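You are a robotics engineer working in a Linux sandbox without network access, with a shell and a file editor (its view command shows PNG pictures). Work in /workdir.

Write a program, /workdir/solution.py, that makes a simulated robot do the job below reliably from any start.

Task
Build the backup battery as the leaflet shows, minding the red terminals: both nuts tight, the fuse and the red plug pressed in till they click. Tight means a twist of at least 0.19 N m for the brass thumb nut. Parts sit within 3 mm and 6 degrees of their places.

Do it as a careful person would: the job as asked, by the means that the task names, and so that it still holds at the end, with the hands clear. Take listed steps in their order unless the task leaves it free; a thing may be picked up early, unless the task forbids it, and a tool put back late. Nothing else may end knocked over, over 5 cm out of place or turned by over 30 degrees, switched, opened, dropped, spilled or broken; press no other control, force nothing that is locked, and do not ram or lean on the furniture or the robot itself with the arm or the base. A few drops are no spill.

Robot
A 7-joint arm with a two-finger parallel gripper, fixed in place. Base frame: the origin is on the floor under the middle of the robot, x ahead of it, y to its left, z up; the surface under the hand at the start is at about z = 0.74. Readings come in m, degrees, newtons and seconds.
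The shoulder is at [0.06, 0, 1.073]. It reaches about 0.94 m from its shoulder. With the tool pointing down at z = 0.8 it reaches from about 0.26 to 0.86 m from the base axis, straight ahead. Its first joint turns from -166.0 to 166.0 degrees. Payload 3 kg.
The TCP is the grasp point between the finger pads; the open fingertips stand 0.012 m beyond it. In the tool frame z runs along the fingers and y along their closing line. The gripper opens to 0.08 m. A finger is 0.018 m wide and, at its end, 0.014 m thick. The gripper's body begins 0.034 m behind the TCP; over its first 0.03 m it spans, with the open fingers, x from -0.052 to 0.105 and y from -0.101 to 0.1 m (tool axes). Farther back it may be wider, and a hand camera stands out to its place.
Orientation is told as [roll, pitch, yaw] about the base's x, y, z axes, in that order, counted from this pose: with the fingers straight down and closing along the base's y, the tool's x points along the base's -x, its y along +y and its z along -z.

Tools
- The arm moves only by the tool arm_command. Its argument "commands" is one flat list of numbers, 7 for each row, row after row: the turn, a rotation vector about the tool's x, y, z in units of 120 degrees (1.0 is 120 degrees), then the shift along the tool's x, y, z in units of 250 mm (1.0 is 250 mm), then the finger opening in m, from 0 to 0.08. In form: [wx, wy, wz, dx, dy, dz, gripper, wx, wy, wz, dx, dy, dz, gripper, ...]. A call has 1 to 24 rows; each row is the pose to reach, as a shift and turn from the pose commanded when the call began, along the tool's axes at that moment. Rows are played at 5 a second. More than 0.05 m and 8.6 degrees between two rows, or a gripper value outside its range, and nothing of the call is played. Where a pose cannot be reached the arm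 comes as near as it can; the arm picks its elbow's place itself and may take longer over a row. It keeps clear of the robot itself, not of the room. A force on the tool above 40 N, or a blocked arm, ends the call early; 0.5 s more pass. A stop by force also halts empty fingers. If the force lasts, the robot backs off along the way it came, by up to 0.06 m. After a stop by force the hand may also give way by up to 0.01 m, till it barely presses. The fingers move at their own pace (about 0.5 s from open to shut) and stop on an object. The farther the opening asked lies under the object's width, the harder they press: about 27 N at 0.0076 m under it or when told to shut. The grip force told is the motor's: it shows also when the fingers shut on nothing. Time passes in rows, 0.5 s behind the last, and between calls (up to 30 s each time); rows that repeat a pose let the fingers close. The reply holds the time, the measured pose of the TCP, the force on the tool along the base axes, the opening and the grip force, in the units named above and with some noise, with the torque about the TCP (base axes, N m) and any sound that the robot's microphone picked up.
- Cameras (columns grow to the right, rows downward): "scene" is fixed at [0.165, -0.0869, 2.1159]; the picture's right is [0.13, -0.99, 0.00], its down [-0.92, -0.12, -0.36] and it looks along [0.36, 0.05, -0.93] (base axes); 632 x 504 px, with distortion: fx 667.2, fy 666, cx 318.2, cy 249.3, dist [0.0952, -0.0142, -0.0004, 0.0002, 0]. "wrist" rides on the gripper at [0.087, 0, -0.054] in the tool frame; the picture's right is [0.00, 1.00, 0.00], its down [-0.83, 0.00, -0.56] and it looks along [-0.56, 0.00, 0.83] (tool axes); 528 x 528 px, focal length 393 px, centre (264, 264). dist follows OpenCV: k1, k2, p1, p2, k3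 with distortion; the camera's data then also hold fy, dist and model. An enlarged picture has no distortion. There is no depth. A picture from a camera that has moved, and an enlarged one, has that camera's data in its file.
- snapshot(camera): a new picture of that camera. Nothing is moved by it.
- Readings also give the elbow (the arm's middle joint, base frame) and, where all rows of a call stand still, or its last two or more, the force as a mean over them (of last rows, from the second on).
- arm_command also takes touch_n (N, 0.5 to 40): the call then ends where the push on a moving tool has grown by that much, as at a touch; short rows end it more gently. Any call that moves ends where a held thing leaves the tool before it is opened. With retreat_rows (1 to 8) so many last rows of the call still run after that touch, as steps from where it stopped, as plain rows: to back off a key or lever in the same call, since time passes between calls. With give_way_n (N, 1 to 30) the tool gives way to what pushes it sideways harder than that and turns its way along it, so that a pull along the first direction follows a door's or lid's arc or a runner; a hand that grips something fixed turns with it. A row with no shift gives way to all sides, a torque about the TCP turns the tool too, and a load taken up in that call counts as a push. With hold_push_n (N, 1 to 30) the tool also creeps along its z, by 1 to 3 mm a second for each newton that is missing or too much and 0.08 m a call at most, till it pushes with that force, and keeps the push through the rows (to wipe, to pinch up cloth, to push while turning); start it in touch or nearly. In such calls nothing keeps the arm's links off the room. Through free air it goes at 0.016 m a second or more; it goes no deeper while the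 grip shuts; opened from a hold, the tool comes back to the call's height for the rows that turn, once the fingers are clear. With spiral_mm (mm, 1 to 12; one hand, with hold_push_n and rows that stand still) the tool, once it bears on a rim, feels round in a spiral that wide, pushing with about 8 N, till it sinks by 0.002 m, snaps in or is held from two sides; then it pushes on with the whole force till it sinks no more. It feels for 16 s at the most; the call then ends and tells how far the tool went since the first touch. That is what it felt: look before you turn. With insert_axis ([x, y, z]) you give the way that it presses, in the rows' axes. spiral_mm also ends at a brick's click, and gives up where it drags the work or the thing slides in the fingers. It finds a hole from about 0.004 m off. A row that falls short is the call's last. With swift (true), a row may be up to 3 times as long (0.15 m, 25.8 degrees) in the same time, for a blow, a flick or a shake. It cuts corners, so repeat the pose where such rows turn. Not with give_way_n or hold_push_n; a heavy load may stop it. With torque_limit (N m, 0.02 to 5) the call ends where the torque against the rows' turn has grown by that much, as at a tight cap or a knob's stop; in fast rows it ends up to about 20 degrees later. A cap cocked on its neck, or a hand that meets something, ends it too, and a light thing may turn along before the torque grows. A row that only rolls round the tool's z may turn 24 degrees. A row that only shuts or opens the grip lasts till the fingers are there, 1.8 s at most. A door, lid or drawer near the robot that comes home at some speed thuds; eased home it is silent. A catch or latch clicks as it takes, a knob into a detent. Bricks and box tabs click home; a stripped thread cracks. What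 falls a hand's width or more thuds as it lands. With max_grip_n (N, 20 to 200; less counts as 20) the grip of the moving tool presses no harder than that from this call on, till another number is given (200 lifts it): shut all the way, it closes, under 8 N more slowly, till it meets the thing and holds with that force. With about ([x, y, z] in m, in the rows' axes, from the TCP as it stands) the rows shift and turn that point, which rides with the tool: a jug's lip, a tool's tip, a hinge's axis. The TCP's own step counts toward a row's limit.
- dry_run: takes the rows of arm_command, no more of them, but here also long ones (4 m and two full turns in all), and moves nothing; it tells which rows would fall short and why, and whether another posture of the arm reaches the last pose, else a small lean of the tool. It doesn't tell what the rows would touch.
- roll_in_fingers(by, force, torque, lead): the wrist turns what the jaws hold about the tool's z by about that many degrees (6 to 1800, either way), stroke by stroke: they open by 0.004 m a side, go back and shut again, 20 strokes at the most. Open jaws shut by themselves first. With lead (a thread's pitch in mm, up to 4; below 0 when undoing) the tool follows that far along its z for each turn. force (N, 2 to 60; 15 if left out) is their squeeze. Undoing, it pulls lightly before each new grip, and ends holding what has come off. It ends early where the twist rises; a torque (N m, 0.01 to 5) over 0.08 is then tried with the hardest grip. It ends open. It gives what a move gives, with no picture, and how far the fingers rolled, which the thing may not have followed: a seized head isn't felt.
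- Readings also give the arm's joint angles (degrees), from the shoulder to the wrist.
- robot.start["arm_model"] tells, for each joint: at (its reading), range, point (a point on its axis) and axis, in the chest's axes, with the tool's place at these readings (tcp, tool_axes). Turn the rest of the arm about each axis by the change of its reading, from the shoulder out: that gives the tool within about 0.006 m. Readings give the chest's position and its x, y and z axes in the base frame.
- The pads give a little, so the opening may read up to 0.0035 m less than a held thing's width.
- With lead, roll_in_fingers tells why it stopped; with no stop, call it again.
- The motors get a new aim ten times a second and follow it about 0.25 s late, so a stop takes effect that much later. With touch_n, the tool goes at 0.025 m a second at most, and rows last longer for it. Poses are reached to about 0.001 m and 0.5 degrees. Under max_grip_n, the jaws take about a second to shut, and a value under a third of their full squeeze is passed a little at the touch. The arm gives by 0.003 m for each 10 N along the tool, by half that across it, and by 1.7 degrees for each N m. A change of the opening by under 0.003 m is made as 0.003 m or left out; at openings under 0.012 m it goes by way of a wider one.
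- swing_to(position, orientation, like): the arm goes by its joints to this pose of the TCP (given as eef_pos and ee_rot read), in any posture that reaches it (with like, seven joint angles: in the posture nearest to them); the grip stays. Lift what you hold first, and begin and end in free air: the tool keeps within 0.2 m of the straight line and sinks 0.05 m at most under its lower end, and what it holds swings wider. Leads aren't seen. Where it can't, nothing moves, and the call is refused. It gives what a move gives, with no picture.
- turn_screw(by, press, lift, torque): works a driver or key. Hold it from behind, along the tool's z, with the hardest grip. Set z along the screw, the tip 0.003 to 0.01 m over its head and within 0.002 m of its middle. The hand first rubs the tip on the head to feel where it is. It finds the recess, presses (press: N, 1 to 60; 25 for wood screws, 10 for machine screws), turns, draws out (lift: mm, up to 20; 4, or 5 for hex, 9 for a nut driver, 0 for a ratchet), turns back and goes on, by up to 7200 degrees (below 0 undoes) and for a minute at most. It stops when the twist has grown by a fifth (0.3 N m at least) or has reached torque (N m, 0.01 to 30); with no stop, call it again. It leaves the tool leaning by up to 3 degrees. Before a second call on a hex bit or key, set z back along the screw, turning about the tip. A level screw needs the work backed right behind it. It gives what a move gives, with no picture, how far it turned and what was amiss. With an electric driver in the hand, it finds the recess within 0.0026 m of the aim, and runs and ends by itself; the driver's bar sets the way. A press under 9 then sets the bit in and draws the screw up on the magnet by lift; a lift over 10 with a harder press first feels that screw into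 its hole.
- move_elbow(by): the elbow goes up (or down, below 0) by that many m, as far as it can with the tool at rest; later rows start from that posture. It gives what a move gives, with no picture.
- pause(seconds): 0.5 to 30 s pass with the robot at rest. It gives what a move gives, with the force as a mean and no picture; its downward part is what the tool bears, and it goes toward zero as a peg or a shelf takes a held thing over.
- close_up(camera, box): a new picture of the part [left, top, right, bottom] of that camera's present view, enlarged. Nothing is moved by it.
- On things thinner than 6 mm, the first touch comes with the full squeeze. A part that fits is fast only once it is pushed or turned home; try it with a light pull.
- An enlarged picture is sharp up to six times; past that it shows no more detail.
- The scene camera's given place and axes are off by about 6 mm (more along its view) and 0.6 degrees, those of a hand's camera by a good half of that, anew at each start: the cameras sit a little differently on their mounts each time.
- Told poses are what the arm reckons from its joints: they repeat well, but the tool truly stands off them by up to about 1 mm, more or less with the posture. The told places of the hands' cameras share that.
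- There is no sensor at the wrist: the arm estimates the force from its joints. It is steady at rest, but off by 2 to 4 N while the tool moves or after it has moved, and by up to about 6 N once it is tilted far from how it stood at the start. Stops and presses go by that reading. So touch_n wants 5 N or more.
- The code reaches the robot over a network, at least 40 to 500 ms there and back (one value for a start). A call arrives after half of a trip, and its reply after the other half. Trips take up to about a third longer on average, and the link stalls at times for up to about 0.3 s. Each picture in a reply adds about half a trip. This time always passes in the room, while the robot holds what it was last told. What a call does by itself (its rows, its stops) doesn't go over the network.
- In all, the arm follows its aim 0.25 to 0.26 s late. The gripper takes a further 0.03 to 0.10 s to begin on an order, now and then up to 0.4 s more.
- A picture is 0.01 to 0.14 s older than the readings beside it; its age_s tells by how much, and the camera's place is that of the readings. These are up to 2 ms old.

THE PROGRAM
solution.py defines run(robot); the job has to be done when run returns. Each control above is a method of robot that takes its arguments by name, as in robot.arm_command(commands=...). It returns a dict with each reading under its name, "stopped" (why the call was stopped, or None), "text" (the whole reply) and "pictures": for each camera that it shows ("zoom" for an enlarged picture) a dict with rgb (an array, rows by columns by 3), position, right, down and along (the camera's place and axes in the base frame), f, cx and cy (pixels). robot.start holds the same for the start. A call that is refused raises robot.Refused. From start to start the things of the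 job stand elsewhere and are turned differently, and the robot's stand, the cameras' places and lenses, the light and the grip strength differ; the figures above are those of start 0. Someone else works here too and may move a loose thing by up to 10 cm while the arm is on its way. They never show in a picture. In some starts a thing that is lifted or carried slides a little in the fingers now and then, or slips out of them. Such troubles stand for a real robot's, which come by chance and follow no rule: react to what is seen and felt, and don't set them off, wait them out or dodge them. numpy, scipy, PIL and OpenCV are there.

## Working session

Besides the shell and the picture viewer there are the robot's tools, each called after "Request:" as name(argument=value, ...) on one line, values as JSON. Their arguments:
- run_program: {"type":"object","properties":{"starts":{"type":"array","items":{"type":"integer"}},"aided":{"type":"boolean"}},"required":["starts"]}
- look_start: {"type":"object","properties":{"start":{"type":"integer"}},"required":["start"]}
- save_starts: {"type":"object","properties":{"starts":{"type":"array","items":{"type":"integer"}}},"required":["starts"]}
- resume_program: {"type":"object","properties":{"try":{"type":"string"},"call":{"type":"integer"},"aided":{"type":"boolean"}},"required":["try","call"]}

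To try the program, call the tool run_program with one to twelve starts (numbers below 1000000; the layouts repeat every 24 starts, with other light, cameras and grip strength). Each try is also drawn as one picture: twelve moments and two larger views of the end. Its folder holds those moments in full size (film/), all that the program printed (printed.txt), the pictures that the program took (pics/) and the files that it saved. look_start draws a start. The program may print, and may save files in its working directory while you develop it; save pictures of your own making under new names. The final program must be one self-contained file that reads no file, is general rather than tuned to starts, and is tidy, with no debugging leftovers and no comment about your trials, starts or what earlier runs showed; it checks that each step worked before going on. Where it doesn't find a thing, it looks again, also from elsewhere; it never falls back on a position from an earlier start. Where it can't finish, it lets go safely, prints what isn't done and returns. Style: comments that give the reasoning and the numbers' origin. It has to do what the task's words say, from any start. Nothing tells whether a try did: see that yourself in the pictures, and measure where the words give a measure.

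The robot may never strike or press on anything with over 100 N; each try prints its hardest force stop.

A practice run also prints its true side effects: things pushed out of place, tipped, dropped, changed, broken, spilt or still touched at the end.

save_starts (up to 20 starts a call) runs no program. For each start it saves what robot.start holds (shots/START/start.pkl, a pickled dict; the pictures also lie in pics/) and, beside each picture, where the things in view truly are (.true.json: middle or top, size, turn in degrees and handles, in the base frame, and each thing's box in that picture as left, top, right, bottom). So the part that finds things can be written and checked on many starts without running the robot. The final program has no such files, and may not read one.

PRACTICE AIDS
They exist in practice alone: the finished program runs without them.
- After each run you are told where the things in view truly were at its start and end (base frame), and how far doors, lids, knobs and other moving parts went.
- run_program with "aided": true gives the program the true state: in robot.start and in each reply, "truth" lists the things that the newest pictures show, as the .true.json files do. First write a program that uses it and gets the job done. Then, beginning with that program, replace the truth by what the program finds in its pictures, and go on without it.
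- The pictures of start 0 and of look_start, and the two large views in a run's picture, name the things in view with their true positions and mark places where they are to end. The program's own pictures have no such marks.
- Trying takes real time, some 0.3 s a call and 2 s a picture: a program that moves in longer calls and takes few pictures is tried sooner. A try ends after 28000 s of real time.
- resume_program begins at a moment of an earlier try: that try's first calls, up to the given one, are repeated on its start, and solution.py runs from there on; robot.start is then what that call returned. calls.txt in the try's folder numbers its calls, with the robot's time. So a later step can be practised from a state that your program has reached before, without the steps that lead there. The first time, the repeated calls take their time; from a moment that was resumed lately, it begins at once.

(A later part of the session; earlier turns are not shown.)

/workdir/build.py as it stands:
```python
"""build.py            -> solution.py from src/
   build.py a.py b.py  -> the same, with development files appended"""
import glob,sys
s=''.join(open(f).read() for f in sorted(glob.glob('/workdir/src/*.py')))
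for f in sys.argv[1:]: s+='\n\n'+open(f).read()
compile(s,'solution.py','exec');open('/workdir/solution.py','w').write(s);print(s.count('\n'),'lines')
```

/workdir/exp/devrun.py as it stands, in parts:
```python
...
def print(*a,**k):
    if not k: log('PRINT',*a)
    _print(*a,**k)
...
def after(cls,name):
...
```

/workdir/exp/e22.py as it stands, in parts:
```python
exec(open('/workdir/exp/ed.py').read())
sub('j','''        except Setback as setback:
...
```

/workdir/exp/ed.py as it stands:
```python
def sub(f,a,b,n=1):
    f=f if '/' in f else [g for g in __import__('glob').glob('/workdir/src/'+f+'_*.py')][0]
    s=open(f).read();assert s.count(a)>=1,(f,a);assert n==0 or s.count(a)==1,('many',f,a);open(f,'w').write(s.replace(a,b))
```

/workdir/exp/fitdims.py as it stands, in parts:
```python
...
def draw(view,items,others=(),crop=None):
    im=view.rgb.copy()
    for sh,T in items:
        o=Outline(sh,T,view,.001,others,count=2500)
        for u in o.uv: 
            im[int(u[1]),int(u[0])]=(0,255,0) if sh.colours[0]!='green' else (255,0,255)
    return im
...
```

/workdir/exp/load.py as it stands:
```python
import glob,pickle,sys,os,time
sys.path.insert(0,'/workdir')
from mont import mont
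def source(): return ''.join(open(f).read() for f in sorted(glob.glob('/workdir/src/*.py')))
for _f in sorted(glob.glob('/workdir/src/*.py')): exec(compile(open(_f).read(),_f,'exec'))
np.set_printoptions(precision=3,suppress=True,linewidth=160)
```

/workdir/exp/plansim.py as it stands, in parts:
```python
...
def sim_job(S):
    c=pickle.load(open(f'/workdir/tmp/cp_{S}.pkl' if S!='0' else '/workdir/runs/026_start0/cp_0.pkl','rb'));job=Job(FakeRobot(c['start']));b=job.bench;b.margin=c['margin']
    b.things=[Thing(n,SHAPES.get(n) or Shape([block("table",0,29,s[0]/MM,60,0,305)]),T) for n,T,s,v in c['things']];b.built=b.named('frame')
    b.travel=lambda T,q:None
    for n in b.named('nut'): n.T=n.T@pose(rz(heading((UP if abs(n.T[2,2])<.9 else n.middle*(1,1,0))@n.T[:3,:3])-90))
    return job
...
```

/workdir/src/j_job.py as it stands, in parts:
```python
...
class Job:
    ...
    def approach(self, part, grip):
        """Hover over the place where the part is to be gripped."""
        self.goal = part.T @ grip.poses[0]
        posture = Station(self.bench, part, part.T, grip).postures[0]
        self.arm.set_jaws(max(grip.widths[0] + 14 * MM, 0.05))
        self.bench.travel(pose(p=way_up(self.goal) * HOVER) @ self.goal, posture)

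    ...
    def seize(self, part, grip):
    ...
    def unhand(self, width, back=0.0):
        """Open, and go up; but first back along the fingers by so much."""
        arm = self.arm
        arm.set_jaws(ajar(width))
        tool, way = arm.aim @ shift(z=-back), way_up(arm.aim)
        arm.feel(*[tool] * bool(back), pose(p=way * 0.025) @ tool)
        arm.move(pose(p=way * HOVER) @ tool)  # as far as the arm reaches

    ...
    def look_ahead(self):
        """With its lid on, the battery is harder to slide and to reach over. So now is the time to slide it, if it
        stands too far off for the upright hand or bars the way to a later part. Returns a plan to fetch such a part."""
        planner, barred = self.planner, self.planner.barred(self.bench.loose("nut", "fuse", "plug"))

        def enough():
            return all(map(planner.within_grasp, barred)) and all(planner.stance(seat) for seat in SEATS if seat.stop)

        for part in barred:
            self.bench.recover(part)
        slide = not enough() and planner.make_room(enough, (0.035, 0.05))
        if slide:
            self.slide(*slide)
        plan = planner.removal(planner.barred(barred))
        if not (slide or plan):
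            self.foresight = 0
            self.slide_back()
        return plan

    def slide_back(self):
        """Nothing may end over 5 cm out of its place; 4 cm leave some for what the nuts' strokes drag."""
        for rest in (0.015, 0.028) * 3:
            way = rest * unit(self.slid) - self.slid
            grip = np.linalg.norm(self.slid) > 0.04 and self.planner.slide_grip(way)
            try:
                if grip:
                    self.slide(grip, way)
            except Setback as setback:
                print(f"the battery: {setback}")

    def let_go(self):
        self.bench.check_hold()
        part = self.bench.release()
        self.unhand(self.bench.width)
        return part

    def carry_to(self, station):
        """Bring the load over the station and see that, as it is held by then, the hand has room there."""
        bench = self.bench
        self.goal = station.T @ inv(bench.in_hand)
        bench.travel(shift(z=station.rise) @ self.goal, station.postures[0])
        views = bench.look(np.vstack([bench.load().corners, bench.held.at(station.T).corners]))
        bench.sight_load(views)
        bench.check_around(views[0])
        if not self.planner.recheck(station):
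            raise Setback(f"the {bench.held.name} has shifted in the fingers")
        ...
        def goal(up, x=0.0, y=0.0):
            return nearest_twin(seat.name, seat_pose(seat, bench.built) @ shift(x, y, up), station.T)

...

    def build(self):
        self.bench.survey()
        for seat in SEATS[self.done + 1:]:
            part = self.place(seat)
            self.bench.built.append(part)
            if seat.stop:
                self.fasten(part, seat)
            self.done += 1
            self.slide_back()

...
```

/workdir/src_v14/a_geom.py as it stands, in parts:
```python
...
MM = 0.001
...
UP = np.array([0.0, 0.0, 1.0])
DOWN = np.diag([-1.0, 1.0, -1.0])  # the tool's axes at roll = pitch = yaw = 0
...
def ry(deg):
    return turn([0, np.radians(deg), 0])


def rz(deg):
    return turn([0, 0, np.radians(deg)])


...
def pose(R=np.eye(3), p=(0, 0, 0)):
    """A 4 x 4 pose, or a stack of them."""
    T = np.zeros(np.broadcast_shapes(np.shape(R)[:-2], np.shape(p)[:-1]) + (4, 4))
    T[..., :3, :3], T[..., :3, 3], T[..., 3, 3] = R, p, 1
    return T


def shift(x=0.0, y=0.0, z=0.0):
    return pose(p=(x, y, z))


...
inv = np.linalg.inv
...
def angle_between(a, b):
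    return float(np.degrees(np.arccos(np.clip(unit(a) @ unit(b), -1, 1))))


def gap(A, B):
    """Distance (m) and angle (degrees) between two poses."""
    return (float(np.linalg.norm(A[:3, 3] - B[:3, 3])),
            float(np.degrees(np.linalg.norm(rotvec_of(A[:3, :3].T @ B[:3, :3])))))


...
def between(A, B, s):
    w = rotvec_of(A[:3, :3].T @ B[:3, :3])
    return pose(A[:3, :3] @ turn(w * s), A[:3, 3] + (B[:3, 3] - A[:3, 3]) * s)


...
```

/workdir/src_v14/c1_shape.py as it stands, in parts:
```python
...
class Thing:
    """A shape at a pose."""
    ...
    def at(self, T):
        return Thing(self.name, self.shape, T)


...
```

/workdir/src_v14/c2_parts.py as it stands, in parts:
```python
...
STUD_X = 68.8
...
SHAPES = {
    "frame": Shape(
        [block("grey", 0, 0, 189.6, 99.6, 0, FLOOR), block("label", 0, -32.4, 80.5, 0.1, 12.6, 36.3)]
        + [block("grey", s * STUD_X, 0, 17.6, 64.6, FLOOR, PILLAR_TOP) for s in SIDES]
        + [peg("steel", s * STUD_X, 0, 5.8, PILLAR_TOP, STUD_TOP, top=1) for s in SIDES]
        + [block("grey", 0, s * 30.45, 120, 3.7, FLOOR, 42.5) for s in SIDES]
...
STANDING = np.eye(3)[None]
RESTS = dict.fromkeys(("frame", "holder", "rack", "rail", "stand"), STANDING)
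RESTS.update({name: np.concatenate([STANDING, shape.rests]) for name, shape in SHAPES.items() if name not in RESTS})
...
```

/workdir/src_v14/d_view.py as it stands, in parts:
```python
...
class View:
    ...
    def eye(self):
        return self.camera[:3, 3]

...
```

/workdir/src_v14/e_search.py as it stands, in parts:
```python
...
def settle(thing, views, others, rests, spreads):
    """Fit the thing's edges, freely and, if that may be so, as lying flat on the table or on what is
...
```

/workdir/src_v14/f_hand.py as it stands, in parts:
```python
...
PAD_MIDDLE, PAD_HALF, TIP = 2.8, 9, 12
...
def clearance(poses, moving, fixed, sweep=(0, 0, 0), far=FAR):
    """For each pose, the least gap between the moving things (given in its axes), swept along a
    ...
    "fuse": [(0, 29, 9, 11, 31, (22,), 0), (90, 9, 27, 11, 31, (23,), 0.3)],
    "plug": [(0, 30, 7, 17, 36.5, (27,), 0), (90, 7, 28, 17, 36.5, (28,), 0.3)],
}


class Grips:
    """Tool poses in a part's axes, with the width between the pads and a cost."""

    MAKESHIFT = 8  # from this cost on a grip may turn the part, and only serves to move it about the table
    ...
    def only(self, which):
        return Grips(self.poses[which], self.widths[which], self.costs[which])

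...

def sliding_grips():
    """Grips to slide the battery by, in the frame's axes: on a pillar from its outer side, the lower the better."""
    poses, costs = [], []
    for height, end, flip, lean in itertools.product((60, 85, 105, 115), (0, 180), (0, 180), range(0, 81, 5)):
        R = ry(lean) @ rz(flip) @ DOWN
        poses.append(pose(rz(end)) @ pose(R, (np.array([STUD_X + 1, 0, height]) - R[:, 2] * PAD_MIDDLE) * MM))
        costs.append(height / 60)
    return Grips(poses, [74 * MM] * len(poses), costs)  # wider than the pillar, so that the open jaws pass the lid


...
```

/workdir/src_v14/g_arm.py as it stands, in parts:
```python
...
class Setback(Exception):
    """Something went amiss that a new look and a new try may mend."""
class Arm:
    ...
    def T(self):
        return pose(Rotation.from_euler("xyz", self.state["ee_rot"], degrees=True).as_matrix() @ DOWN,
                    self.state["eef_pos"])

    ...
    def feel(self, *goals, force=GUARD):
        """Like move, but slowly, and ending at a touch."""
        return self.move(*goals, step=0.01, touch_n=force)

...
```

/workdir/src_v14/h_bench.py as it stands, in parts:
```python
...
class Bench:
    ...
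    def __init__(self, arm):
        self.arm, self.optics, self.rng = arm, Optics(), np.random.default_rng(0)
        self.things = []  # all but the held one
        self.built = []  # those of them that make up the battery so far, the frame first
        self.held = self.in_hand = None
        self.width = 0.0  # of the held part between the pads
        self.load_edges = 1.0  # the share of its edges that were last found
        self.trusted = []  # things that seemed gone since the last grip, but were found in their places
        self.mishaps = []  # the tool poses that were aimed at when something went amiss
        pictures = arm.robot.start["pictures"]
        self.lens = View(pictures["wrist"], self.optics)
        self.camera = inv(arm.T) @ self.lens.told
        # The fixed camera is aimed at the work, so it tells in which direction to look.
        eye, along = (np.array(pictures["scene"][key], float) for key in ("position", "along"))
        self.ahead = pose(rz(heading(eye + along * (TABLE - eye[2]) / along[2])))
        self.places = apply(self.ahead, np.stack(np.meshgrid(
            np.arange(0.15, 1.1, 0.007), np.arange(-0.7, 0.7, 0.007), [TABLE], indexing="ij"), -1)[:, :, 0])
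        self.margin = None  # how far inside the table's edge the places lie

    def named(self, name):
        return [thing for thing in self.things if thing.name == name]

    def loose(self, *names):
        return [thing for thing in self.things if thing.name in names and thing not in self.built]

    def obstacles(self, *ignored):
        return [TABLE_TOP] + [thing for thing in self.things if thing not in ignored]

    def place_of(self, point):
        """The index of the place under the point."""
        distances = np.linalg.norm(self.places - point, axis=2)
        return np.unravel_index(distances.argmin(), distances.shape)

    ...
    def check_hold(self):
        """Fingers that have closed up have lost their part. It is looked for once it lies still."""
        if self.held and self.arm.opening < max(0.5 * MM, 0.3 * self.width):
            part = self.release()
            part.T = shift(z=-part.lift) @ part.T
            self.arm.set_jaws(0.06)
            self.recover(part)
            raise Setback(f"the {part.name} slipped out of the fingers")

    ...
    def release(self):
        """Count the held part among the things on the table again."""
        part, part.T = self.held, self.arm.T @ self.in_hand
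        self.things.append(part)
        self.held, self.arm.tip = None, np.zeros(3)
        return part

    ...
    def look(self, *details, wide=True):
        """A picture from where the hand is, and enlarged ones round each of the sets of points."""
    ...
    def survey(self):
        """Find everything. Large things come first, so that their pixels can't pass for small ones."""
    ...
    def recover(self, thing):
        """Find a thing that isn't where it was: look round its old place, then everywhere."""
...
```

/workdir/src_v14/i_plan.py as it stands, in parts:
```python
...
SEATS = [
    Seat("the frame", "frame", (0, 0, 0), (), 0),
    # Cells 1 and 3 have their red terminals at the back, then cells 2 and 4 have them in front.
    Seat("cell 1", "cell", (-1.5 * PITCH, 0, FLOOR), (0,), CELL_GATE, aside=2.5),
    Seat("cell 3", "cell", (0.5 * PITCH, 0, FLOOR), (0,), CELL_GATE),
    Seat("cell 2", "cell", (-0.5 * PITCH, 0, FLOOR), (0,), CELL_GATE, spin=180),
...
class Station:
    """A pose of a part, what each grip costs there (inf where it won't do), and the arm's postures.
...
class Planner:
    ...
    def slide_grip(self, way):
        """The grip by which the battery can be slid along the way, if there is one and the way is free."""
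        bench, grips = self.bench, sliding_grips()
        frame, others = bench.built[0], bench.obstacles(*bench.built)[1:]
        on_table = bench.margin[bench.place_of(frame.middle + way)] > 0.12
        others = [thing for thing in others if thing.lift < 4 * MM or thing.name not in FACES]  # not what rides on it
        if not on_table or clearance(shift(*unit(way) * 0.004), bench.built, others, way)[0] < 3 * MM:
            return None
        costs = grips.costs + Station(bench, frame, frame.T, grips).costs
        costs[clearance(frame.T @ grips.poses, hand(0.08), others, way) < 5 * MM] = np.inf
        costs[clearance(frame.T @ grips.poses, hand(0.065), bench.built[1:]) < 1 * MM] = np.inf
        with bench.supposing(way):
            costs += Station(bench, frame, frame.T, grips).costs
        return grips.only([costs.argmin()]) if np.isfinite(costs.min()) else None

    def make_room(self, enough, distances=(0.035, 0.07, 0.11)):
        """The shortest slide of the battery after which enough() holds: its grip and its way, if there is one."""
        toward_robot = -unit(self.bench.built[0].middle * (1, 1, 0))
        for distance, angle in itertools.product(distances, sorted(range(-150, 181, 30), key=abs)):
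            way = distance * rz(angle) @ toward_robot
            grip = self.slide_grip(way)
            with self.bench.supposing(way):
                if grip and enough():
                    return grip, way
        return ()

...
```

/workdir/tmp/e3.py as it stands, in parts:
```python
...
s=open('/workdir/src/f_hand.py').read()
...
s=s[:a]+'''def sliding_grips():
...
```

```bash
cd /workdir && cat > exp/e23.py <<'E'
exec(open('/workdir/exp/ed.py').read())
sub('c2','''RESTS = dict.fromkeys(("frame", "holder", "rack", "rail", "stand"), STANDING)''','''AIDS = ("holder", "rack", "rail", "stand")
RESTS = dict.fromkeys(("frame", *AIDS), STANDING)''')
sub('f','''def sliding_grips():
    """Grips to slide the battery by, in the frame's axes: on a pillar from its outer side, the lower the better."""
    poses, costs = [], []
    for height, end, flip, lean in itertools.product((60, 85, 105, 115), (0, 180), (0, 180), range(0, 81, 5)):
        R = ry(lean) @ rz(flip) @ DOWN
        poses.append(pose(rz(end)) @ pose(R, (np.array([STUD_X + 1, 0, height]) - R[:, 2] * PAD_MIDDLE) * MM))
        costs.append(height / 60)
    return Grips(poses, [74 * MM] * len(poses), costs)  # wider than the pillar, so that the open jaws pass the lid
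''','''def sliding_grips(name):
    """Grips to slide a thing over the table by, the lower the better."""
    (x, spin, width, heights), poses, costs = HOLDS[name], [], []
    for height, end, flip, lean in itertools.product(heights, (0, 180), (0, 180), range(0, 81, 5)):
        R = rz(spin) @ ry(lean) @ rz(flip) @ DOWN
        poses.append(pose(rz(end)) @ pose(R, (np.array([x, 0, height]) - R[:, 2] * PAD_MIDDLE) * MM))
        costs.append(height / 60)
    return Grips(poses, [width * MM] * len(poses), costs)
''')
sub('f','''    "plug": [(0, 30, 7, 17, 36.5, (27,), 0), (90, 7, 28, 17, 36.5, (28,), 0.3)],
}
''','''    "plug": [(0, 30, 7, 17, 36.5, (27,), 0), (90, 7, 28, 17, 36.5, (28,), 0.3)],
}
# Where the things that are only ever slid are held: the place along x, the turn, the width and the heights. The
# frame is held by a pillar from its outer side, with a width that lets the open jaws pass the lid; an aid by its walls.
HOLDS = {"frame": (STUD_X + 1, 0, 74, (60, 85, 105, 115)), "holder": (0, 0, 44, (12, 15)), "rack": (0, 90, 16, (22,)),
         "rail": (0, 0, 20, (17, 20)), "stand": (79, 90, 6, (23,))}
''')
sub('i','sliding_grips()','sliding_grips("frame")')
sub('i','''    def make_room(self''','''    def drawing_grip(self, aid, goal):
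        """The grip by which the aid can be drawn to the goal, if there is one and at most other aids are in the way."""
        bench, grips = self.bench, sliding_grips(aid.name)
        way = [between(aid.T, goal, share) for share in np.linspace(0, 1, 7)]
        costs = grips.costs + sum(Station(bench, aid, T, grips).costs for T in way[::2])
        room = clearance(way, [aid.at(np.eye(4))], bench.built + bench.named("leaflet"))
        free = room.min() > min(room[0], room[-1], 0) - 2 * MM
        return grips.only([costs.argmin()]) if free and np.isfinite(costs.min()) else None

    def make_room(self''')
sub('h','''        self.mishaps = []''','''        self.slips = 0  # how often a part has slipped out of the fingers
        self.mishaps = []''')
sub('h','''            part = self.release()
            part.T = shift(z=-part.lift) @ part.T
''','''            self.slips += 1
            part = self.release()
            part.T = shift(z=-part.lift) @ part.T
''')
sub('j','''    def let_go(self):''','''    def draw(self, aid, goal):
        """Draw a wooden aid to the goal, a millimetre over the table."""
        arm, bench, grip = self.arm, self.bench, self.planner.drawing_grip(aid, goal)
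        if not grip:
            raise Setback("there is no free way")
        self.approach(aid, grip)
        settle(aid, bench.look(aid.corners), bench.things, STANDING, (4, 2, 1))
        lifted = shift(z=1 * MM) @ self.seize(aid, grip)
        arm.feel(lifted, shift(z=1 * MM) @ goal @ grip.poses[0])
        aid.T = arm.T @ inv(lifted) @ aid.T
        self.unhand(grip.widths[0])

    def let_go(self):''')
sub('j','''    def build(self):
        self.bench.survey()
''','''    def build(self):
        self.bench.survey()
        homes = {aid.name: aid.T for aid in self.bench.loose(*AIDS)}
''')
sub('j','''            self.slide_back()

    def withdraw''','''            self.slide_back()
        if self.bench.slips or self.arm.bumps:
            self.tidy_up(homes)

    def astray(self, aid, home):
        """Look at the aid. Returns the pose it has to go back to, if it is near the task's 5 cm or 30 degrees off."""
        self.bench.recover(aid)
        home = min(home, home @ pose(rz(180)), key=lambda T: gap(T, aid.T)[1])  # its ends look alike
        return home if np.greater(gap(home, aid.T), (0.04, 24)).any() else None

    def tidy_up(self, homes):
        """A falling part may have knocked the wooden aids aside. One that is drawn back may nudge
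        another, so they are all looked at till none is astray."""
        for tries_left in range(4, -1, -1):
            amiss = []
            for aid in self.bench.loose(*homes):
                try:
                    home = self.astray(aid, homes[aid.name])
                    if home is not None:
                        amiss.append(aid.name)
                        if tries_left:
                            self.draw(aid, home)
                except Setback as setback:
                    print(f"the {aid.name}: {setback}")
            if not amiss:
                return
        raise Setback(f"the {' and the '.join(amiss)} couldn't be put back")

    def withdraw''')
E
python3 exp/e23.py && cat > exp/tidytest.py <<'E'
_build=Job.build;_tidy=Job.tidy_up
def tidy(job,homes):
    b=job.bench;rng=np.random.default_rng(int(START));job.tested=True
    for aid in b.loose(*homes):
        try:
            b.recover(aid);log('AID',aid.name,gap(aid.T,homes[aid.name]))
            for k in range(60):
                a=rng.uniform(0,360);goal=shift(*rng.uniform(.05,.1)*rz(a)[:,0])@aid.T@pose(rz(rng.uniform(-50,50)))
                way=[between(aid.T,goal,s) for s in (.3,.6,1)]
                if clearance(way,[aid.at(np.eye(4))],b.obstacles(aid)[1:]).min()>4*MM and b.margin[b.place_of(goal[:3,3])]>.12 and job.planner.drawing_grip(aid,goal):
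                    log('DISPLACE',aid.name,gap(aid.T,goal));job.draw(aid,goal);break
        except Setback as e: log('displace failed',e)
    for aid in b.loose(*homes): aid.T=homes[aid.name] if rng.random()<.6 else aid.T
    log('TIDY');_tidy(job,homes)
    for aid in b.loose(*homes): log('FINAL',aid.name,aid.middle,gap(aid.T,homes[aid.name]))
def build(job):
    job.bench.slips=1;_build(job)
Job.build,Job.tidy_up=build,tidy
@after(Job,'draw')
def _(s,aid,goal):
    log('DRAW',aid.name,gap(aid.T,goal));yield
    log('  drawn',gap(aid.T,goal))
E
cat > exp/tidysim.py <<'E'
exec(open('/workdir/exp/plansim.py').read())
for S in '12 14 21 24 27 28 33'.split():
    job=sim_job(S);b=job.bench;fr=b.built[0];b.built+=[Thing(s.name,SHAPES[s.name],fr.T@s.T) for s in SEATS[1:]]
    b.things=b.built+b.named('leaflet')+b.loose(*AIDS);o=S;t=time.time()
    for a in b.loose(*AIDS):
        home=a.T;o+=' '+a.name+':'
        for ang in (0,90,180,270):
            a.T=shift(*.07*rz(ang)[:,0])@home
            if clearance(a.T,[a.at(np.eye(4))],b.obstacles(a)[1:])[0]<0: o+='x ';continue
            g=job.planner.drawing_grip(a,home);o+='%.0f '%angle_between(g.poses[0][:3,2],-UP) if g else '-- '
        a.T=home
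    print(o,'%.0fs'%(time.time()-t))
E
python3 exp/tidysim.py
```

```text
12 rack:0 0 0 0  stand:15 -- x x  rail:x x 0 0  holder:x x x 0  2s
14 rack:x 5 5 x  stand:0 0 x x  rail:x 40 -- 10  holder:-- x x 0  2s
21 rack:x 15 15 x  stand:-- -- x x  rail:x x -- x  holder:-- x x 15  1s
24 rack:0 0 0 30  stand:-- x x --  rail:x x 5 x  holder:x x 0 0  2s
27 rack:0 0 0 --  stand:-- -- x x  rail:x x x 25  holder:x x x 0  1s
28 rack:-- 30 5 --  stand:-- -- x x  rail:x x 25 25  holder:-- x 0 0  2s
33 rack:30 30 10 10  stand:0 0 x 0  rail:x x 30 x  holder:x x 0 0  2s
```

```bash
cd /workdir && cat > exp/e24.py <<'E'
exec(open('/workdir/exp/ed.py').read())
sub('f','''    for height, end, flip, lean in itertools.product(heights, (0, 180), (0, 180), range(0, 81, 5)):
        R = rz(spin)''','''    leans = range(-60 if name in AIDS else 0, 81, 5)
    for height, end, flip, lean in itertools.product(heights, (0, 180), (0, 180), leans):
        R = rz(spin)''')
E
python3 exp/e24.py; cat >> exp/tidysim.py <<'E'
            
E
python3 - <<'E'
s=open('/workdir/exp/tidysim.py').read()
s=s.replace("if g else '-- '","if g else '--[%s] '%''.join(str(int(np.isfinite(Station(b,a,between(a.T,home,s),sliding_grips(a.name)).costs.min()))) for s in (0,.33,.67,1))")
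open('/workdir/exp/tidysim.py','w').write(s)
E
python3 exp/tidysim.py
```

```text
12 rack:0 0 0 0  stand:15 20 x x  rail:x x 0 0  holder:x x x 0  2s
14 rack:x 5 5 x  stand:0 0 x x  rail:x 40 --[0011] 10  holder:--[0111] x x 0  4s
21 rack:x 15 15 x  stand:--[0000] --[0000] x x  rail:x x --[1101] x  holder:--[0111] x x 15  3s
24 rack:0 0 0 30  stand:15 x x 5  rail:x x 5 x  holder:x x 0 0  3s
27 rack:0 0 0 --[0011]  stand:--[1111] 15 x x  rail:x x x 25  holder:x x x 0  3s
28 rack:--[0111] 30 5 --[0011]  stand:--[1111] 20 x x  rail:x x 25 25  holder:--[0111] x 0 0  5s
33 rack:30 30 10 10  stand:0 0 x 0  rail:x x 30 x  holder:x x 0 0  3s
```

```bash
cd /workdir && cat > exp/e25.py <<'E'
exec(open('/workdir/exp/ed.py').read())
s=open('/workdir/src/i_plan.py').read();a=s.index('    def drawing_grip(');b=s.index('    def make_room(')
s=s[:a]+'''    def drawing(self, aid, goal):
        """A grip on the aid, and the pose as near to the goal as that grip can draw it; empty if there is none."""
        bench, grips, plan = self.bench, sliding_grips(aid.name), ()
        costs, fixed = grips.costs + Station(bench, aid, aid.T, grips).costs, bench.built + bench.named("leaflet")
        for T in (between(aid.T, goal, share) for share in (0.25, 0.5, 0.75, 1)):
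            costs += Station(bench, aid, T, grips).costs
            if np.isinf(costs.min()) or clearance(T, [aid.at(np.eye(4))], fixed)[0] < -2 * MM:
                break
            plan = grips.only([costs.argmin()]), T
        return plan

'''+s[b:]
open('/workdir/src/i_plan.py','w').write(s)
sub('j','''        """Draw a wooden aid to the goal, a millimetre over the table."""
        arm, bench, grip = self.arm, self.bench, self.planner.drawing_grip(aid, goal)
        if not grip:
            raise Setback("there is no free way")
''','''        """Draw a wooden aid toward the goal, a millimetre over the table."""
        arm, bench, plan = self.arm, self.bench, self.planner.drawing(aid, goal)
        if not plan:
            raise Setback("the hand has no room")
        grip, goal = plan
''')
E
python3 exp/e25.py; sed -i 's/job.planner.drawing_grip(aid,goal)/job.planner.drawing(aid,goal)/' exp/tidytest.py; python3 build.py exp/devrun.py exp/hooks.py exp/tidytest.py exp/full.py
```

```text
2824 lines
```

Request:
run_program(starts=[67,68,70,71,86,72], aided=true)

```text
start 67: the program ran to its end; ended at 2147 s after 1498 calls; force stops 0; side effects: bb block was pushed out of place; picture: runs/049_start67/film.png
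truly, at the start (base frame, m): battery frame middle [0.673, 0.005, 0.821], turned -96.0 degrees; blue battery cell middle [0.56, 0.115, 0.79], turned 76.0 degrees; blue battery cell middle [0.459, 0.294, 0.79], turned -83.0 degrees; blue battery cell middle [0.801, 0.075, 0.79], turned -152.0 degrees; blue battery cell middle [0.757, 0.347, 0.79], turned 99.0 degrees; green cell divider middle [0.707, 0.281, 0.796], turned -115.0 degrees; orange cell link middle [0.46, 0.041, 0.753], turned 179.0 degrees; green cell divider middle [0.689, 0.242, 0.796], turned -115.0 degrees; orange cell link middle [0.346, -0.237, 0.753], turned -83.0 degrees; green cell divider middle [0.673, 0.208, 0.796], turned -115.0 degrees; orange cell link middle [0.462, -0.276, 0.753], turned -137.0 degrees; black battery lid middle [0.749, -0.309, 0.781], turned 91.0 degrees; brass thumb nut middle [0.372, -0.227, 0.748], turned 69.0 degrees; brass thumb nut middle [0.498, -0.017, 0.748], turned -171.0 degrees; yellow fuse middle [0.641, -0.392, 0.744], turned -56.0 degrees; red isolator plug middle [0.781, -0.093, 0.749], turned 124.0 degrees
truly, at the end (base frame, m): battery frame middle [0.672, 0.006, 0.821], turned -97.0 degrees; blue battery cell middle [0.666, -0.04, 0.799], turned 83.0 degrees; blue battery cell middle [0.67, -0.01, 0.799], turned -97.0 degrees; blue battery cell middle [0.674, 0.021, 0.799], turned 83.0 degrees; blue battery cell middle [0.678, 0.051, 0.799], turned -97.0 degrees; orange cell link middle [0.651, -0.023, 0.853], turned 83.0 degrees; green cell divider middle [0.669, -0.024, 0.813], turned 83.0 degrees; black battery lid middle [0.672, 0.005, 0.878], turned -97.0 degrees; brass thumb nut middle [0.663, -0.063, 0.893], turned -10.0 degrees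; brass thumb nut middle [0.68, 0.074, 0.893], turned -102.0 degrees; yellow fuse middle [0.677, 0.041, 0.903], turned -98.0 degrees; red isolator plug middle [0.668, -0.031, 0.906], turned -97.0 degrees; link board middle [0.581, -0.16, 0.747], turned -90.0 degrees; fuse block middle [0.661, -0.22, 0.748], turned -94.0 degrees; lid rest middle [0.722, -0.238, 0.756], turned -94.0 degrees
the left divider: the divider slipped out of the fingers
the right divider: the divider has shifted in the fingers
the right nut: the nut slipped out of the fingers
the holder: the hand has no room
the holder: the hand has no room
the holder: the hand has no room
the holder: the hand has no room
Given up: the holder couldn't be put back.
The battery is built.

start 68: the program ran to its end; ended at 1752 s after 1193 calls; force stops 0; side effects: none; picture: runs/049_start68/film.png
truly, at the start (base frame, m): battery frame middle [0.453, 0.066, 0.821], turned 49.0 degrees; blue battery cell middle [0.66, 0.042, 0.79], turned 88.0 degrees; blue battery cell middle [0.542, 0.34, 0.79], turned -67.0 degrees; blue battery cell middle [0.79, 0.094, 0.79], turned -170.0 degrees; blue battery cell middle [0.749, 0.268, 0.79], turned -149.0 degrees; green cell divider middle [0.618, 0.277, 0.796], turned -86.0 degrees; orange cell link middle [0.633, 0.12, 0.753], turned 25.0 degrees; green cell divider middle [0.621, 0.235, 0.796], turned -86.0 degrees; orange cell link middle [0.625, -0.029, 0.753], turned -8.0 degrees; green cell divider middle [0.623, 0.197, 0.796], turned -86.0 degrees; orange cell link middle [0.485, -0.22, 0.753], turned -115.0 degrees; black battery lid middle [0.931, -0.134, 0.764], turned 152.0 degrees; brass thumb nut middle [0.706, -0.093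, 0.748], turned -67.0 degrees; brass thumb nut middle [0.733, -0.317, 0.748], turned 69.0 degrees; yellow fuse middle [0.745, -0.019, 0.744], turned 58.0 degrees; red isolator plug middle [0.622, -0.362, 0.749], turned 79.0 degrees
truly, at the end (base frame, m): battery frame middle [0.45, 0.069, 0.821], turned 49.0 degrees; blue battery cell middle [0.459, 0.08, 0.799], turned 49.0 degrees; blue battery cell middle [0.439, 0.058, 0.799], turned -131.0 degrees; green cell divider middle [0.448, 0.069, 0.813], turned 49.0 degrees; black battery lid middle [0.45, 0.07, 0.878], turned 49.0 degrees; brass thumb nut middle [0.404, 0.017, 0.893], turned -114.0 degrees; brass thumb nut middle [0.495, 0.12, 0.893], turned -7.0 degrees; yellow fuse middle [0.426, 0.043, 0.903], turned -131.0 degrees; red isolator plug middle [0.474, 0.097, 0.906], turned 49.0 degrees; fuse block middle [0.632, -0.239, 0.748], turned -70.0 degrees; link board middle [0.579, -0.158, 0.747], turned -90.0 degrees; lid rest middle [0.829, -0.157, 0.756], turned -56.0 degrees
the right front link: the link seems to have been moved
the right front link: the link isn't where it was
The battery is built.

start 70: the program ran to its end; ended at 1947 s after 1412 calls; force stops 0; side effects: none; picture: runs/049_start70/film.png
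truly, at the start (base frame, m): battery frame middle [0.69, 0.232, 0.821], turned -150.0 degrees; blue battery cell middle [0.71, 0.568, 0.79], turned -78.0 degrees; blue battery cell middle [0.447, 0.168, 0.79], turned -76.0 degrees; blue battery cell middle [0.439, 0.633, 0.79], turned 19.0 degrees; blue battery cell middle [0.537, 0.359, 0.79], turned -86.0 degrees; green cell divider middle [0.715, 0.46, 0.796], turned -77.0 degrees; orange cell link middle [0.493, 0.084, 0.753], turned -27.0 degrees; green cell divider middle [0.725, 0.419, 0.796], turned -77.0 degrees; orange cell link middle [0.44, 0.313, 0.753], turned 99.0 degrees; green cell divider middle [0.734, 0.382, 0.796], turned -77.0 degrees; orange cell link middle [0.536, -0.122, 0.763], turned 19.0 degrees; black battery lid middle [0.362, -0.065, 0.764], turned -87.0 degrees; brass thumb nut middle [0.734, 0.092, 0.748], turned -56.0 degrees; brass thumb nut middle [0.544, 0.13, 0.748], turned 97.0 degrees; yellow fuse middle [0.494, -0.192, 0.744], turned 42.0 degrees; red isolator plug middle [0.715, -0.172, 0.749], turned 56.0 degrees
truly, at the end (base frame, m): battery frame middle [0.688, 0.234, 0.821], turned -151.0 degrees; blue battery cell middle [0.648, 0.212, 0.799], turned 29.0 degrees; blue battery cell middle [0.675, 0.227, 0.799], turned -151.0 degrees; blue battery cell middle [0.728, 0.257, 0.799], turned -151.0 degrees; blue battery cell middle [0.701, 0.242, 0.799], turned 29.0 degrees; black battery lid middle [0.689, 0.234, 0.878], turned -151.0 degrees; brass thumb nut middle [0.748, 0.268, 0.893], turned -139.0 degrees; brass thumb nut middle [0.628, 0.2, 0.893], turned -124.0 degrees; yellow fuse middle [0.72, 0.251, 0.903], turned -151.0 degrees; red isolator plug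 middle [0.657, 0.217, 0.906], turned -151.0 degrees; link board middle [0.585, 0.078, 0.747], turned -102.0 degrees; fuse block middle [0.569, -0.106, 0.748], turned -73.0 degrees; lid rest middle [0.715, -0.026, 0.756], turned -90.0 degrees
the middle divider: the divider lies otherwise than it seemed
the middle divider: a divider lies 0.060 m from where it was
the right divider: the divider lies otherwise than it seemed
the right divider: the divider lies otherwise than it seemed
the right divider: the divider isn't where it was
the lid: the lid slipped out of the fingers
the right nut: it won't go in
The battery is built.

start 71: the program ran to its end; ended at 1930 s after 1278 calls; force stops 0; side effects: bb block was pushed out of place; picture: runs/049_start71/film.png
truly, at the start (base frame, m): battery frame middle [0.631, 0.017, 0.821], turned -96.0 degrees; blue battery cell middle [0.739, 0.014, 0.79], turned -129.0 degrees; blue battery cell middle [0.466, 0.152, 0.79], turned -1.0 degrees; blue battery cell middle [0.44, 0.072, 0.79], turned -83.0 degrees; blue battery cell middle [0.382, 0.312, 0.79], turned -124.0 degrees; green cell divider middle [0.609, 0.266, 0.796], turned -95.0 degrees; orange cell link middle [0.472, -0.142, 0.753], turned -12.0 degrees; green cell divider middle [0.606, 0.223, 0.796], turned -95.0 degrees; orange cell link middle [0.483, 0.012, 0.753], turned -37.0 degrees; green cell divider middle [0.603, 0.186, 0.796], turned -95.0 degrees; orange cell link middle [0.624, -0.38, 0.753], turned 128.0 degrees; black battery lid middle [0.794, -0.249, 0.777], turned -114.0 degrees; brass thumb nut middle [0.454, -0.166, 0.748], turned 83.0 degrees; brass thumb nut middle [0.444, -0.32, 0.748], turned -177.0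 degrees; yellow fuse middle [0.764, -0.049, 0.744], turned 0.0 degrees; red isolator plug middle [0.507, -0.32, 0.749], turned -101.0 degrees
truly, at the end (base frame, m): battery frame middle [0.624, 0.017, 0.821], turned -96.0 degrees; blue battery cell middle [0.619, -0.029, 0.799], turned 84.0 degrees; blue battery cell middle [0.628, 0.063, 0.799], turned -96.0 degrees; blue battery cell middle [0.625, 0.032, 0.799], turned 84.0 degrees; blue battery cell middle [0.622, 0.002, 0.799], turned -96.0 degrees; black battery lid middle [0.624, 0.016, 0.878], turned -96.0 degrees; brass thumb nut middle [0.617, -0.051, 0.893], turned 163.0 degrees; brass thumb nut middle [0.631, 0.086, 0.893], turned -119.0 degrees; yellow fuse middle [0.628, 0.052, 0.903], turned -95.0 degrees; red isolator plug middle [0.62, -0.019, 0.906], turned 83.0 degrees; fuse block middle [0.653, -0.315, 0.748], turned -63.0 degrees; lid rest middle [0.715, -0.225, 0.756], turned -90.0 degrees; link board middle [0.58, -0.16, 0.747], turned -90.0 degrees
the right front link: the link seems to have been moved
the right front link: the link isn't where it was
the plug: the plug has shifted in the fingers
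the holder: the hand has no room
the holder: the hand has no room
the holder: the hand has no room
the holder: the hand has no room
Given up: the holder couldn't be put back.
The battery is built.

start 86: the program ran to its end; ended at 2006 s after 1245 calls; force stops 0; side effects: none; picture: runs/049_start86/film.png
truly, at the start (base frame, m): battery frame middle [0.378, 0.441, 0.821], turned -132.0 degrees; blue battery cell middle [0.403, 0.747, 0.79], turned -41.0 degrees; blue battery cell middle [0.431, 0.609, 0.79], turned -18.0 degrees; blue battery cell middle [0.189, 0.695, 0.79], turned 104.0 degrees; blue battery cell middle [0.203, 0.496, 0.79], turned -57.0 degrees; green cell divider middle [0.256, 0.583, 0.796], turned -55.0 degrees; orange cell link middle [0.604, 0.35, 0.769], turned -47.0 degrees; green cell divider middle [0.28, 0.549, 0.796], turned -55.0 degrees; orange cell link middle [0.595, 0.581, 0.753], turned 176.0 degrees; green cell divider middle [0.302, 0.518, 0.796], turned -55.0 degrees; orange cell link middle [0.245, 0.465, 0.753], turned -144.0 degrees; black battery lid middle [0.771, 0.411, 0.769], turned 25.0 degrees; brass thumb nut middle [0.759, 0.206, 0.748], turned -64.0 degrees; brass thumb nut middle [0.523, 0.275, 0.748], turned -82.0 degrees; yellow fuse middle [0.646, 0.529, 0.744], turned -136.0 degrees; red isolator plug middle [0.551, 0.209, 0.749], turned -164.0 degrees
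truly, at the end (base frame, m): battery frame middle [0.374, 0.445, 0.821], turned -132.0 degrees; black battery lid middle [0.373, 0.446, 0.878], turned -132.0 degrees; brass thumb nut middle [0.42, 0.496, 0.893], turned -59.0 degrees; brass thumb nut middle [0.327, 0.394, 0.893], turned -170.0 degrees; yellow fuse middle [0.397, 0.472, 0.903], turned -131.0 degrees; red isolator plug middle [0.348, 0.419, 0.906], turned 48.0 degrees; fuse block middle [0.625, 0.318, 0.748], turned -42.0 degrees; lid rest middle [0.707, 0.398, 0.756], turned -38.0 degrees; link board middle [0.507, 0.392, 0.747], turned -56.0 degrees
The battery is built.

start 72: the program ran to its end; ended at 2071 s after 1456 calls; force stops 0; side effects: bb block was pushed out of place; picture: runs/049_start72/film.png
truly, at the start (base frame, m): battery frame middle [0.643, -0.114, 0.821], turned -88.0 degrees; blue battery cell middle [0.621, 0.326, 0.79], turned -75.0 degrees; blue battery cell middle [0.581, 0.108, 0.79], turned 83.0 degrees; blue battery cell middle [0.762, 0.168, 0.79], turned -168.0 degrees; blue battery cell middle [0.578, 0.268, 0.79], turned 90.0 degrees; green cell divider middle [0.669, 0.164, 0.796], turned -85.0 degrees; orange cell link middle [0.48, -0.413, 0.753], turned -170.0 degrees; green cell divider middle [0.673, 0.121, 0.796], turned -85.0 degrees; orange cell link middle [0.74, -0.192, 0.753], turned -6.0 degrees; green cell divider middle [0.676, 0.084, 0.796], turned -85.0 degrees; orange cell link middle [0.756, -0.143, 0.753], turned -152.0 degrees; black battery lid middle [0.878, -0.243, 0.764], turned -4.0 degrees; brass thumb nut middle [0.59, 0.016, 0.748], turned -86.0 degrees; brass thumb nut middle [0.556, -0.122, 0.748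], turned -64.0 degrees; yellow fuse middle [0.641, 0.019, 0.744], turned -65.0 degrees; red isolator plug middle [0.461, -0.355, 0.749], turned 105.0 degrees
truly, at the end (base frame, m): battery frame middle [0.63, -0.113, 0.821], turned -87.0 degrees; blue battery cell middle [0.63, -0.129, 0.799], turned -87.0 degrees; blue battery cell middle [0.632, -0.159, 0.799], turned 93.0 degrees; blue battery cell middle [0.629, -0.098, 0.799], turned 93.0 degrees; blue battery cell middle [0.627, -0.068, 0.799], turned -87.0 degrees; green cell divider middle [0.631, -0.144, 0.813], turned 92.0 degrees; green cell divider middle [0.629, -0.114, 0.813], turned 92.0 degrees; orange cell link middle [0.612, -0.146, 0.853], turned -87.0 degrees; green cell divider middle [0.628, -0.084, 0.813], turned -87.0 degrees; orange cell link middle [0.609, -0.085, 0.853], turned -87.0 degrees; black battery lid middle [0.629, -0.114, 0.878], turned -87.0 degrees; brass thumb nut middle [0.633, -0.182, 0.893], turned 34.0 degrees; brass thumb nut middle [0.627, -0.044, 0.893], turned -150.0 degrees; yellow fuse middle [0.628, -0.078, 0.903], turned 93.0 degrees; red isolator plug middle [0.631, -0.15, 0.906], turned -86.0 degrees; fuse block middle [0.642, -0.421, 0.748], turned -93.0 degrees
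the right front link: the link slipped out of the fingers
the right front link: the link seems to have been moved
the right front link: the link isn't where it was
Given up: the holder couldn't be put back.
The battery is built.
```

```bash
cd /workdir; for s in 67 71 72; do echo == $s; sed -n '/AID/,$p' runs/049_start$s/log.txt | grep -vE "recover|rack|rail|stand" | awk '/TIDY/{t=1} {print}' | grep -E "AID|DISPL|DRAW|drawn|PRINT|TIDY|!" | sed -E 's/([0-9]\.[0-9]{3})[0-9]+/\1/g' | cut -c1-130 | head -24; done; for s in 68 70 86; do grep -E "FINAL" runs/049_start$s/log.txt | sed -E 's/([0-9]\.[0-9]{3})[0-9]+/\1/g' | cut -c14-90; done
```

```text
== 67
[1187 1689.2]   drawn (0.000, 0.241)
[1213 1726.0]   drawn (0.000, 0.354)
[1239 1762.3]   drawn (0.000, 0.331)
[1249 1774.3] AID holder (0.000, 0.154)
[1249 1774.3] DISPLACE holder (0.070, 12.530)
[1249 1774.3] DRAW holder (0.070, 12.530)
[1265 1798.3]   drawn (0.000, 0.135)
[1265 1798.3] TIDY
[1291 1834.9]   drawn (0.000, 0.227)
[1317 1870.1]   drawn (0.000, 0.198)
[1343 1907.4]   drawn (0.000, 0.230)
[1353 1921.4] DRAW holder (0.067, 3.888)
[1353 1921.4] PRINT the holder: the hand has no room
[1389 1983.6] DRAW holder (0.067, 4.056)
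[1389 1983.6] PRINT the holder: the hand has no room
[1425 2037.3] DRAW holder (0.067, 4.094)
[1425 2037.3] PRINT the holder: the hand has no room
[1461 2090.5] DRAW holder (0.067, 4.035)
[1461 2090.5] PRINT the holder: the hand has no room
[1497 2144.5] PRINT Given up: the holder couldn't be put back.
[1498 2146.8] PRINT The battery is built.
== 71
[1001 1497.0]   drawn (0.000, 0.251)
[1027 1535.5]   drawn (0.001, 0.173)
[1046 1563.4] AID holder (0.000, 0.142)
[1046 1563.4] DISPLACE holder (0.071, 35.833)
[1046 1563.4] DRAW holder (0.071, 35.833)
[1062 1593.8]   drawn (0.000, 0.236)
[1062 1593.8] TIDY
[1088 1634.7]   drawn (0.000, 0.132)
[1114 1681.0]   drawn (0.000, 0.378)
[1133 1703.3] DRAW holder (0.058, 27.466)
[1133 1703.3] PRINT the holder: the hand has no room
[1169 1759.8] DRAW holder (0.059, 27.507)
[1169 1759.8] PRINT the holder: the hand has no room
[1205 1815.5] DRAW holder (0.059, 27.511)
[1205 1815.5] PRINT the holder: the hand has no room
[1241 1872.1] DRAW holder (0.059, 27.498)
[1241 1872.1] PRINT the holder: the hand has no room
[1277 1927.0] PRINT Given up: the holder couldn't be put back.
[1278 1929.5] PRINT The battery is built.
== 72
[1077 1530.1]   drawn (0.000, 0.193)
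[1103 1566.6]   drawn (0.000, 0.281)
[1129 1602.0]   drawn (0.000, 0.119)
[1139 1614.5] AID holder (0.000, 0.033)
[1139 1614.5] DISPLACE holder (0.095, 15.173)
[1139 1614.5] DRAW holder (0.095, 15.173)
[1155 1643.4]   drawn (0.001, 0.301)
[1155 1643.4] TIDY
[1181 1680.9]   drawn (0.000, 0.168)
[1207 1718.3]   drawn (0.001, 0.341)
[1233 1752.5]   drawn (0.001, 0.273)
[1243 1764.8] DRAW holder (0.108, 0.231)
[1259 1790.2]   drawn (0.081, 0.410)
[1296 1842.3] DRAW holder (0.080, 0.203)
[1309 1859.3]    ! arm_command stopped in row 5: the force on the tool changed by as much as was asked; the commanded pose now lie
[1312 1865.6]   drawn (0.062, 0.842)
[1349 1917.5] DRAW holder (0.062, 1.027)
[1362 1935.0]    ! arm_command stopped in row 3: the force on the tool changed by as much as was asked; the commanded pose now lie
[1365 1940.7]   drawn (0.061, 1.746)
[1402 1992.5] DRAW holder (0.059, 1.546)
[1415 2009.8]    ! arm_command stopped in row 3: the force on the tool changed by as much as was asked; the commanded pose now lie
[1418 2015.6]   drawn (0.058, 2.403)
[1455 2068.4] PRINT Given up: the holder couldn't be put back.
[1456 2070.6] PRINT The battery is built.
 FINAL rack [0.62 0.24 0.76] (0.000, 179.746)
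 FINAL stand [ 0.83 -0.16  0.76] (0.001, 0.099)
 FINAL rail [ 0.58 -0.16  0.75] (0.001, 0.113)
 FINAL holder [ 0.63 -0.24  0.75] (0.035, 19.805)
 FINAL rack [0.73 0.42 0.75] (0.000, 0.131)
 FINAL stand [ 0.72 -0.03  0.76] (0.000, 179.918)
 FINAL rail [0.58 0.08 0.75] (0.038, 168.274)
 FINAL holder [ 0.57 -0.11  0.75] (0.002, 0.384)
 FINAL rack [0.28 0.55 0.75] (0.001, 1.341)
 FINAL stand [0.71 0.4  0.76] (0.000, 0.204)
 FINAL rail [0.51 0.39 0.75] (0.028, 168.930)
 FINAL holder [0.62 0.32 0.75] (0.000, 0.278)
```

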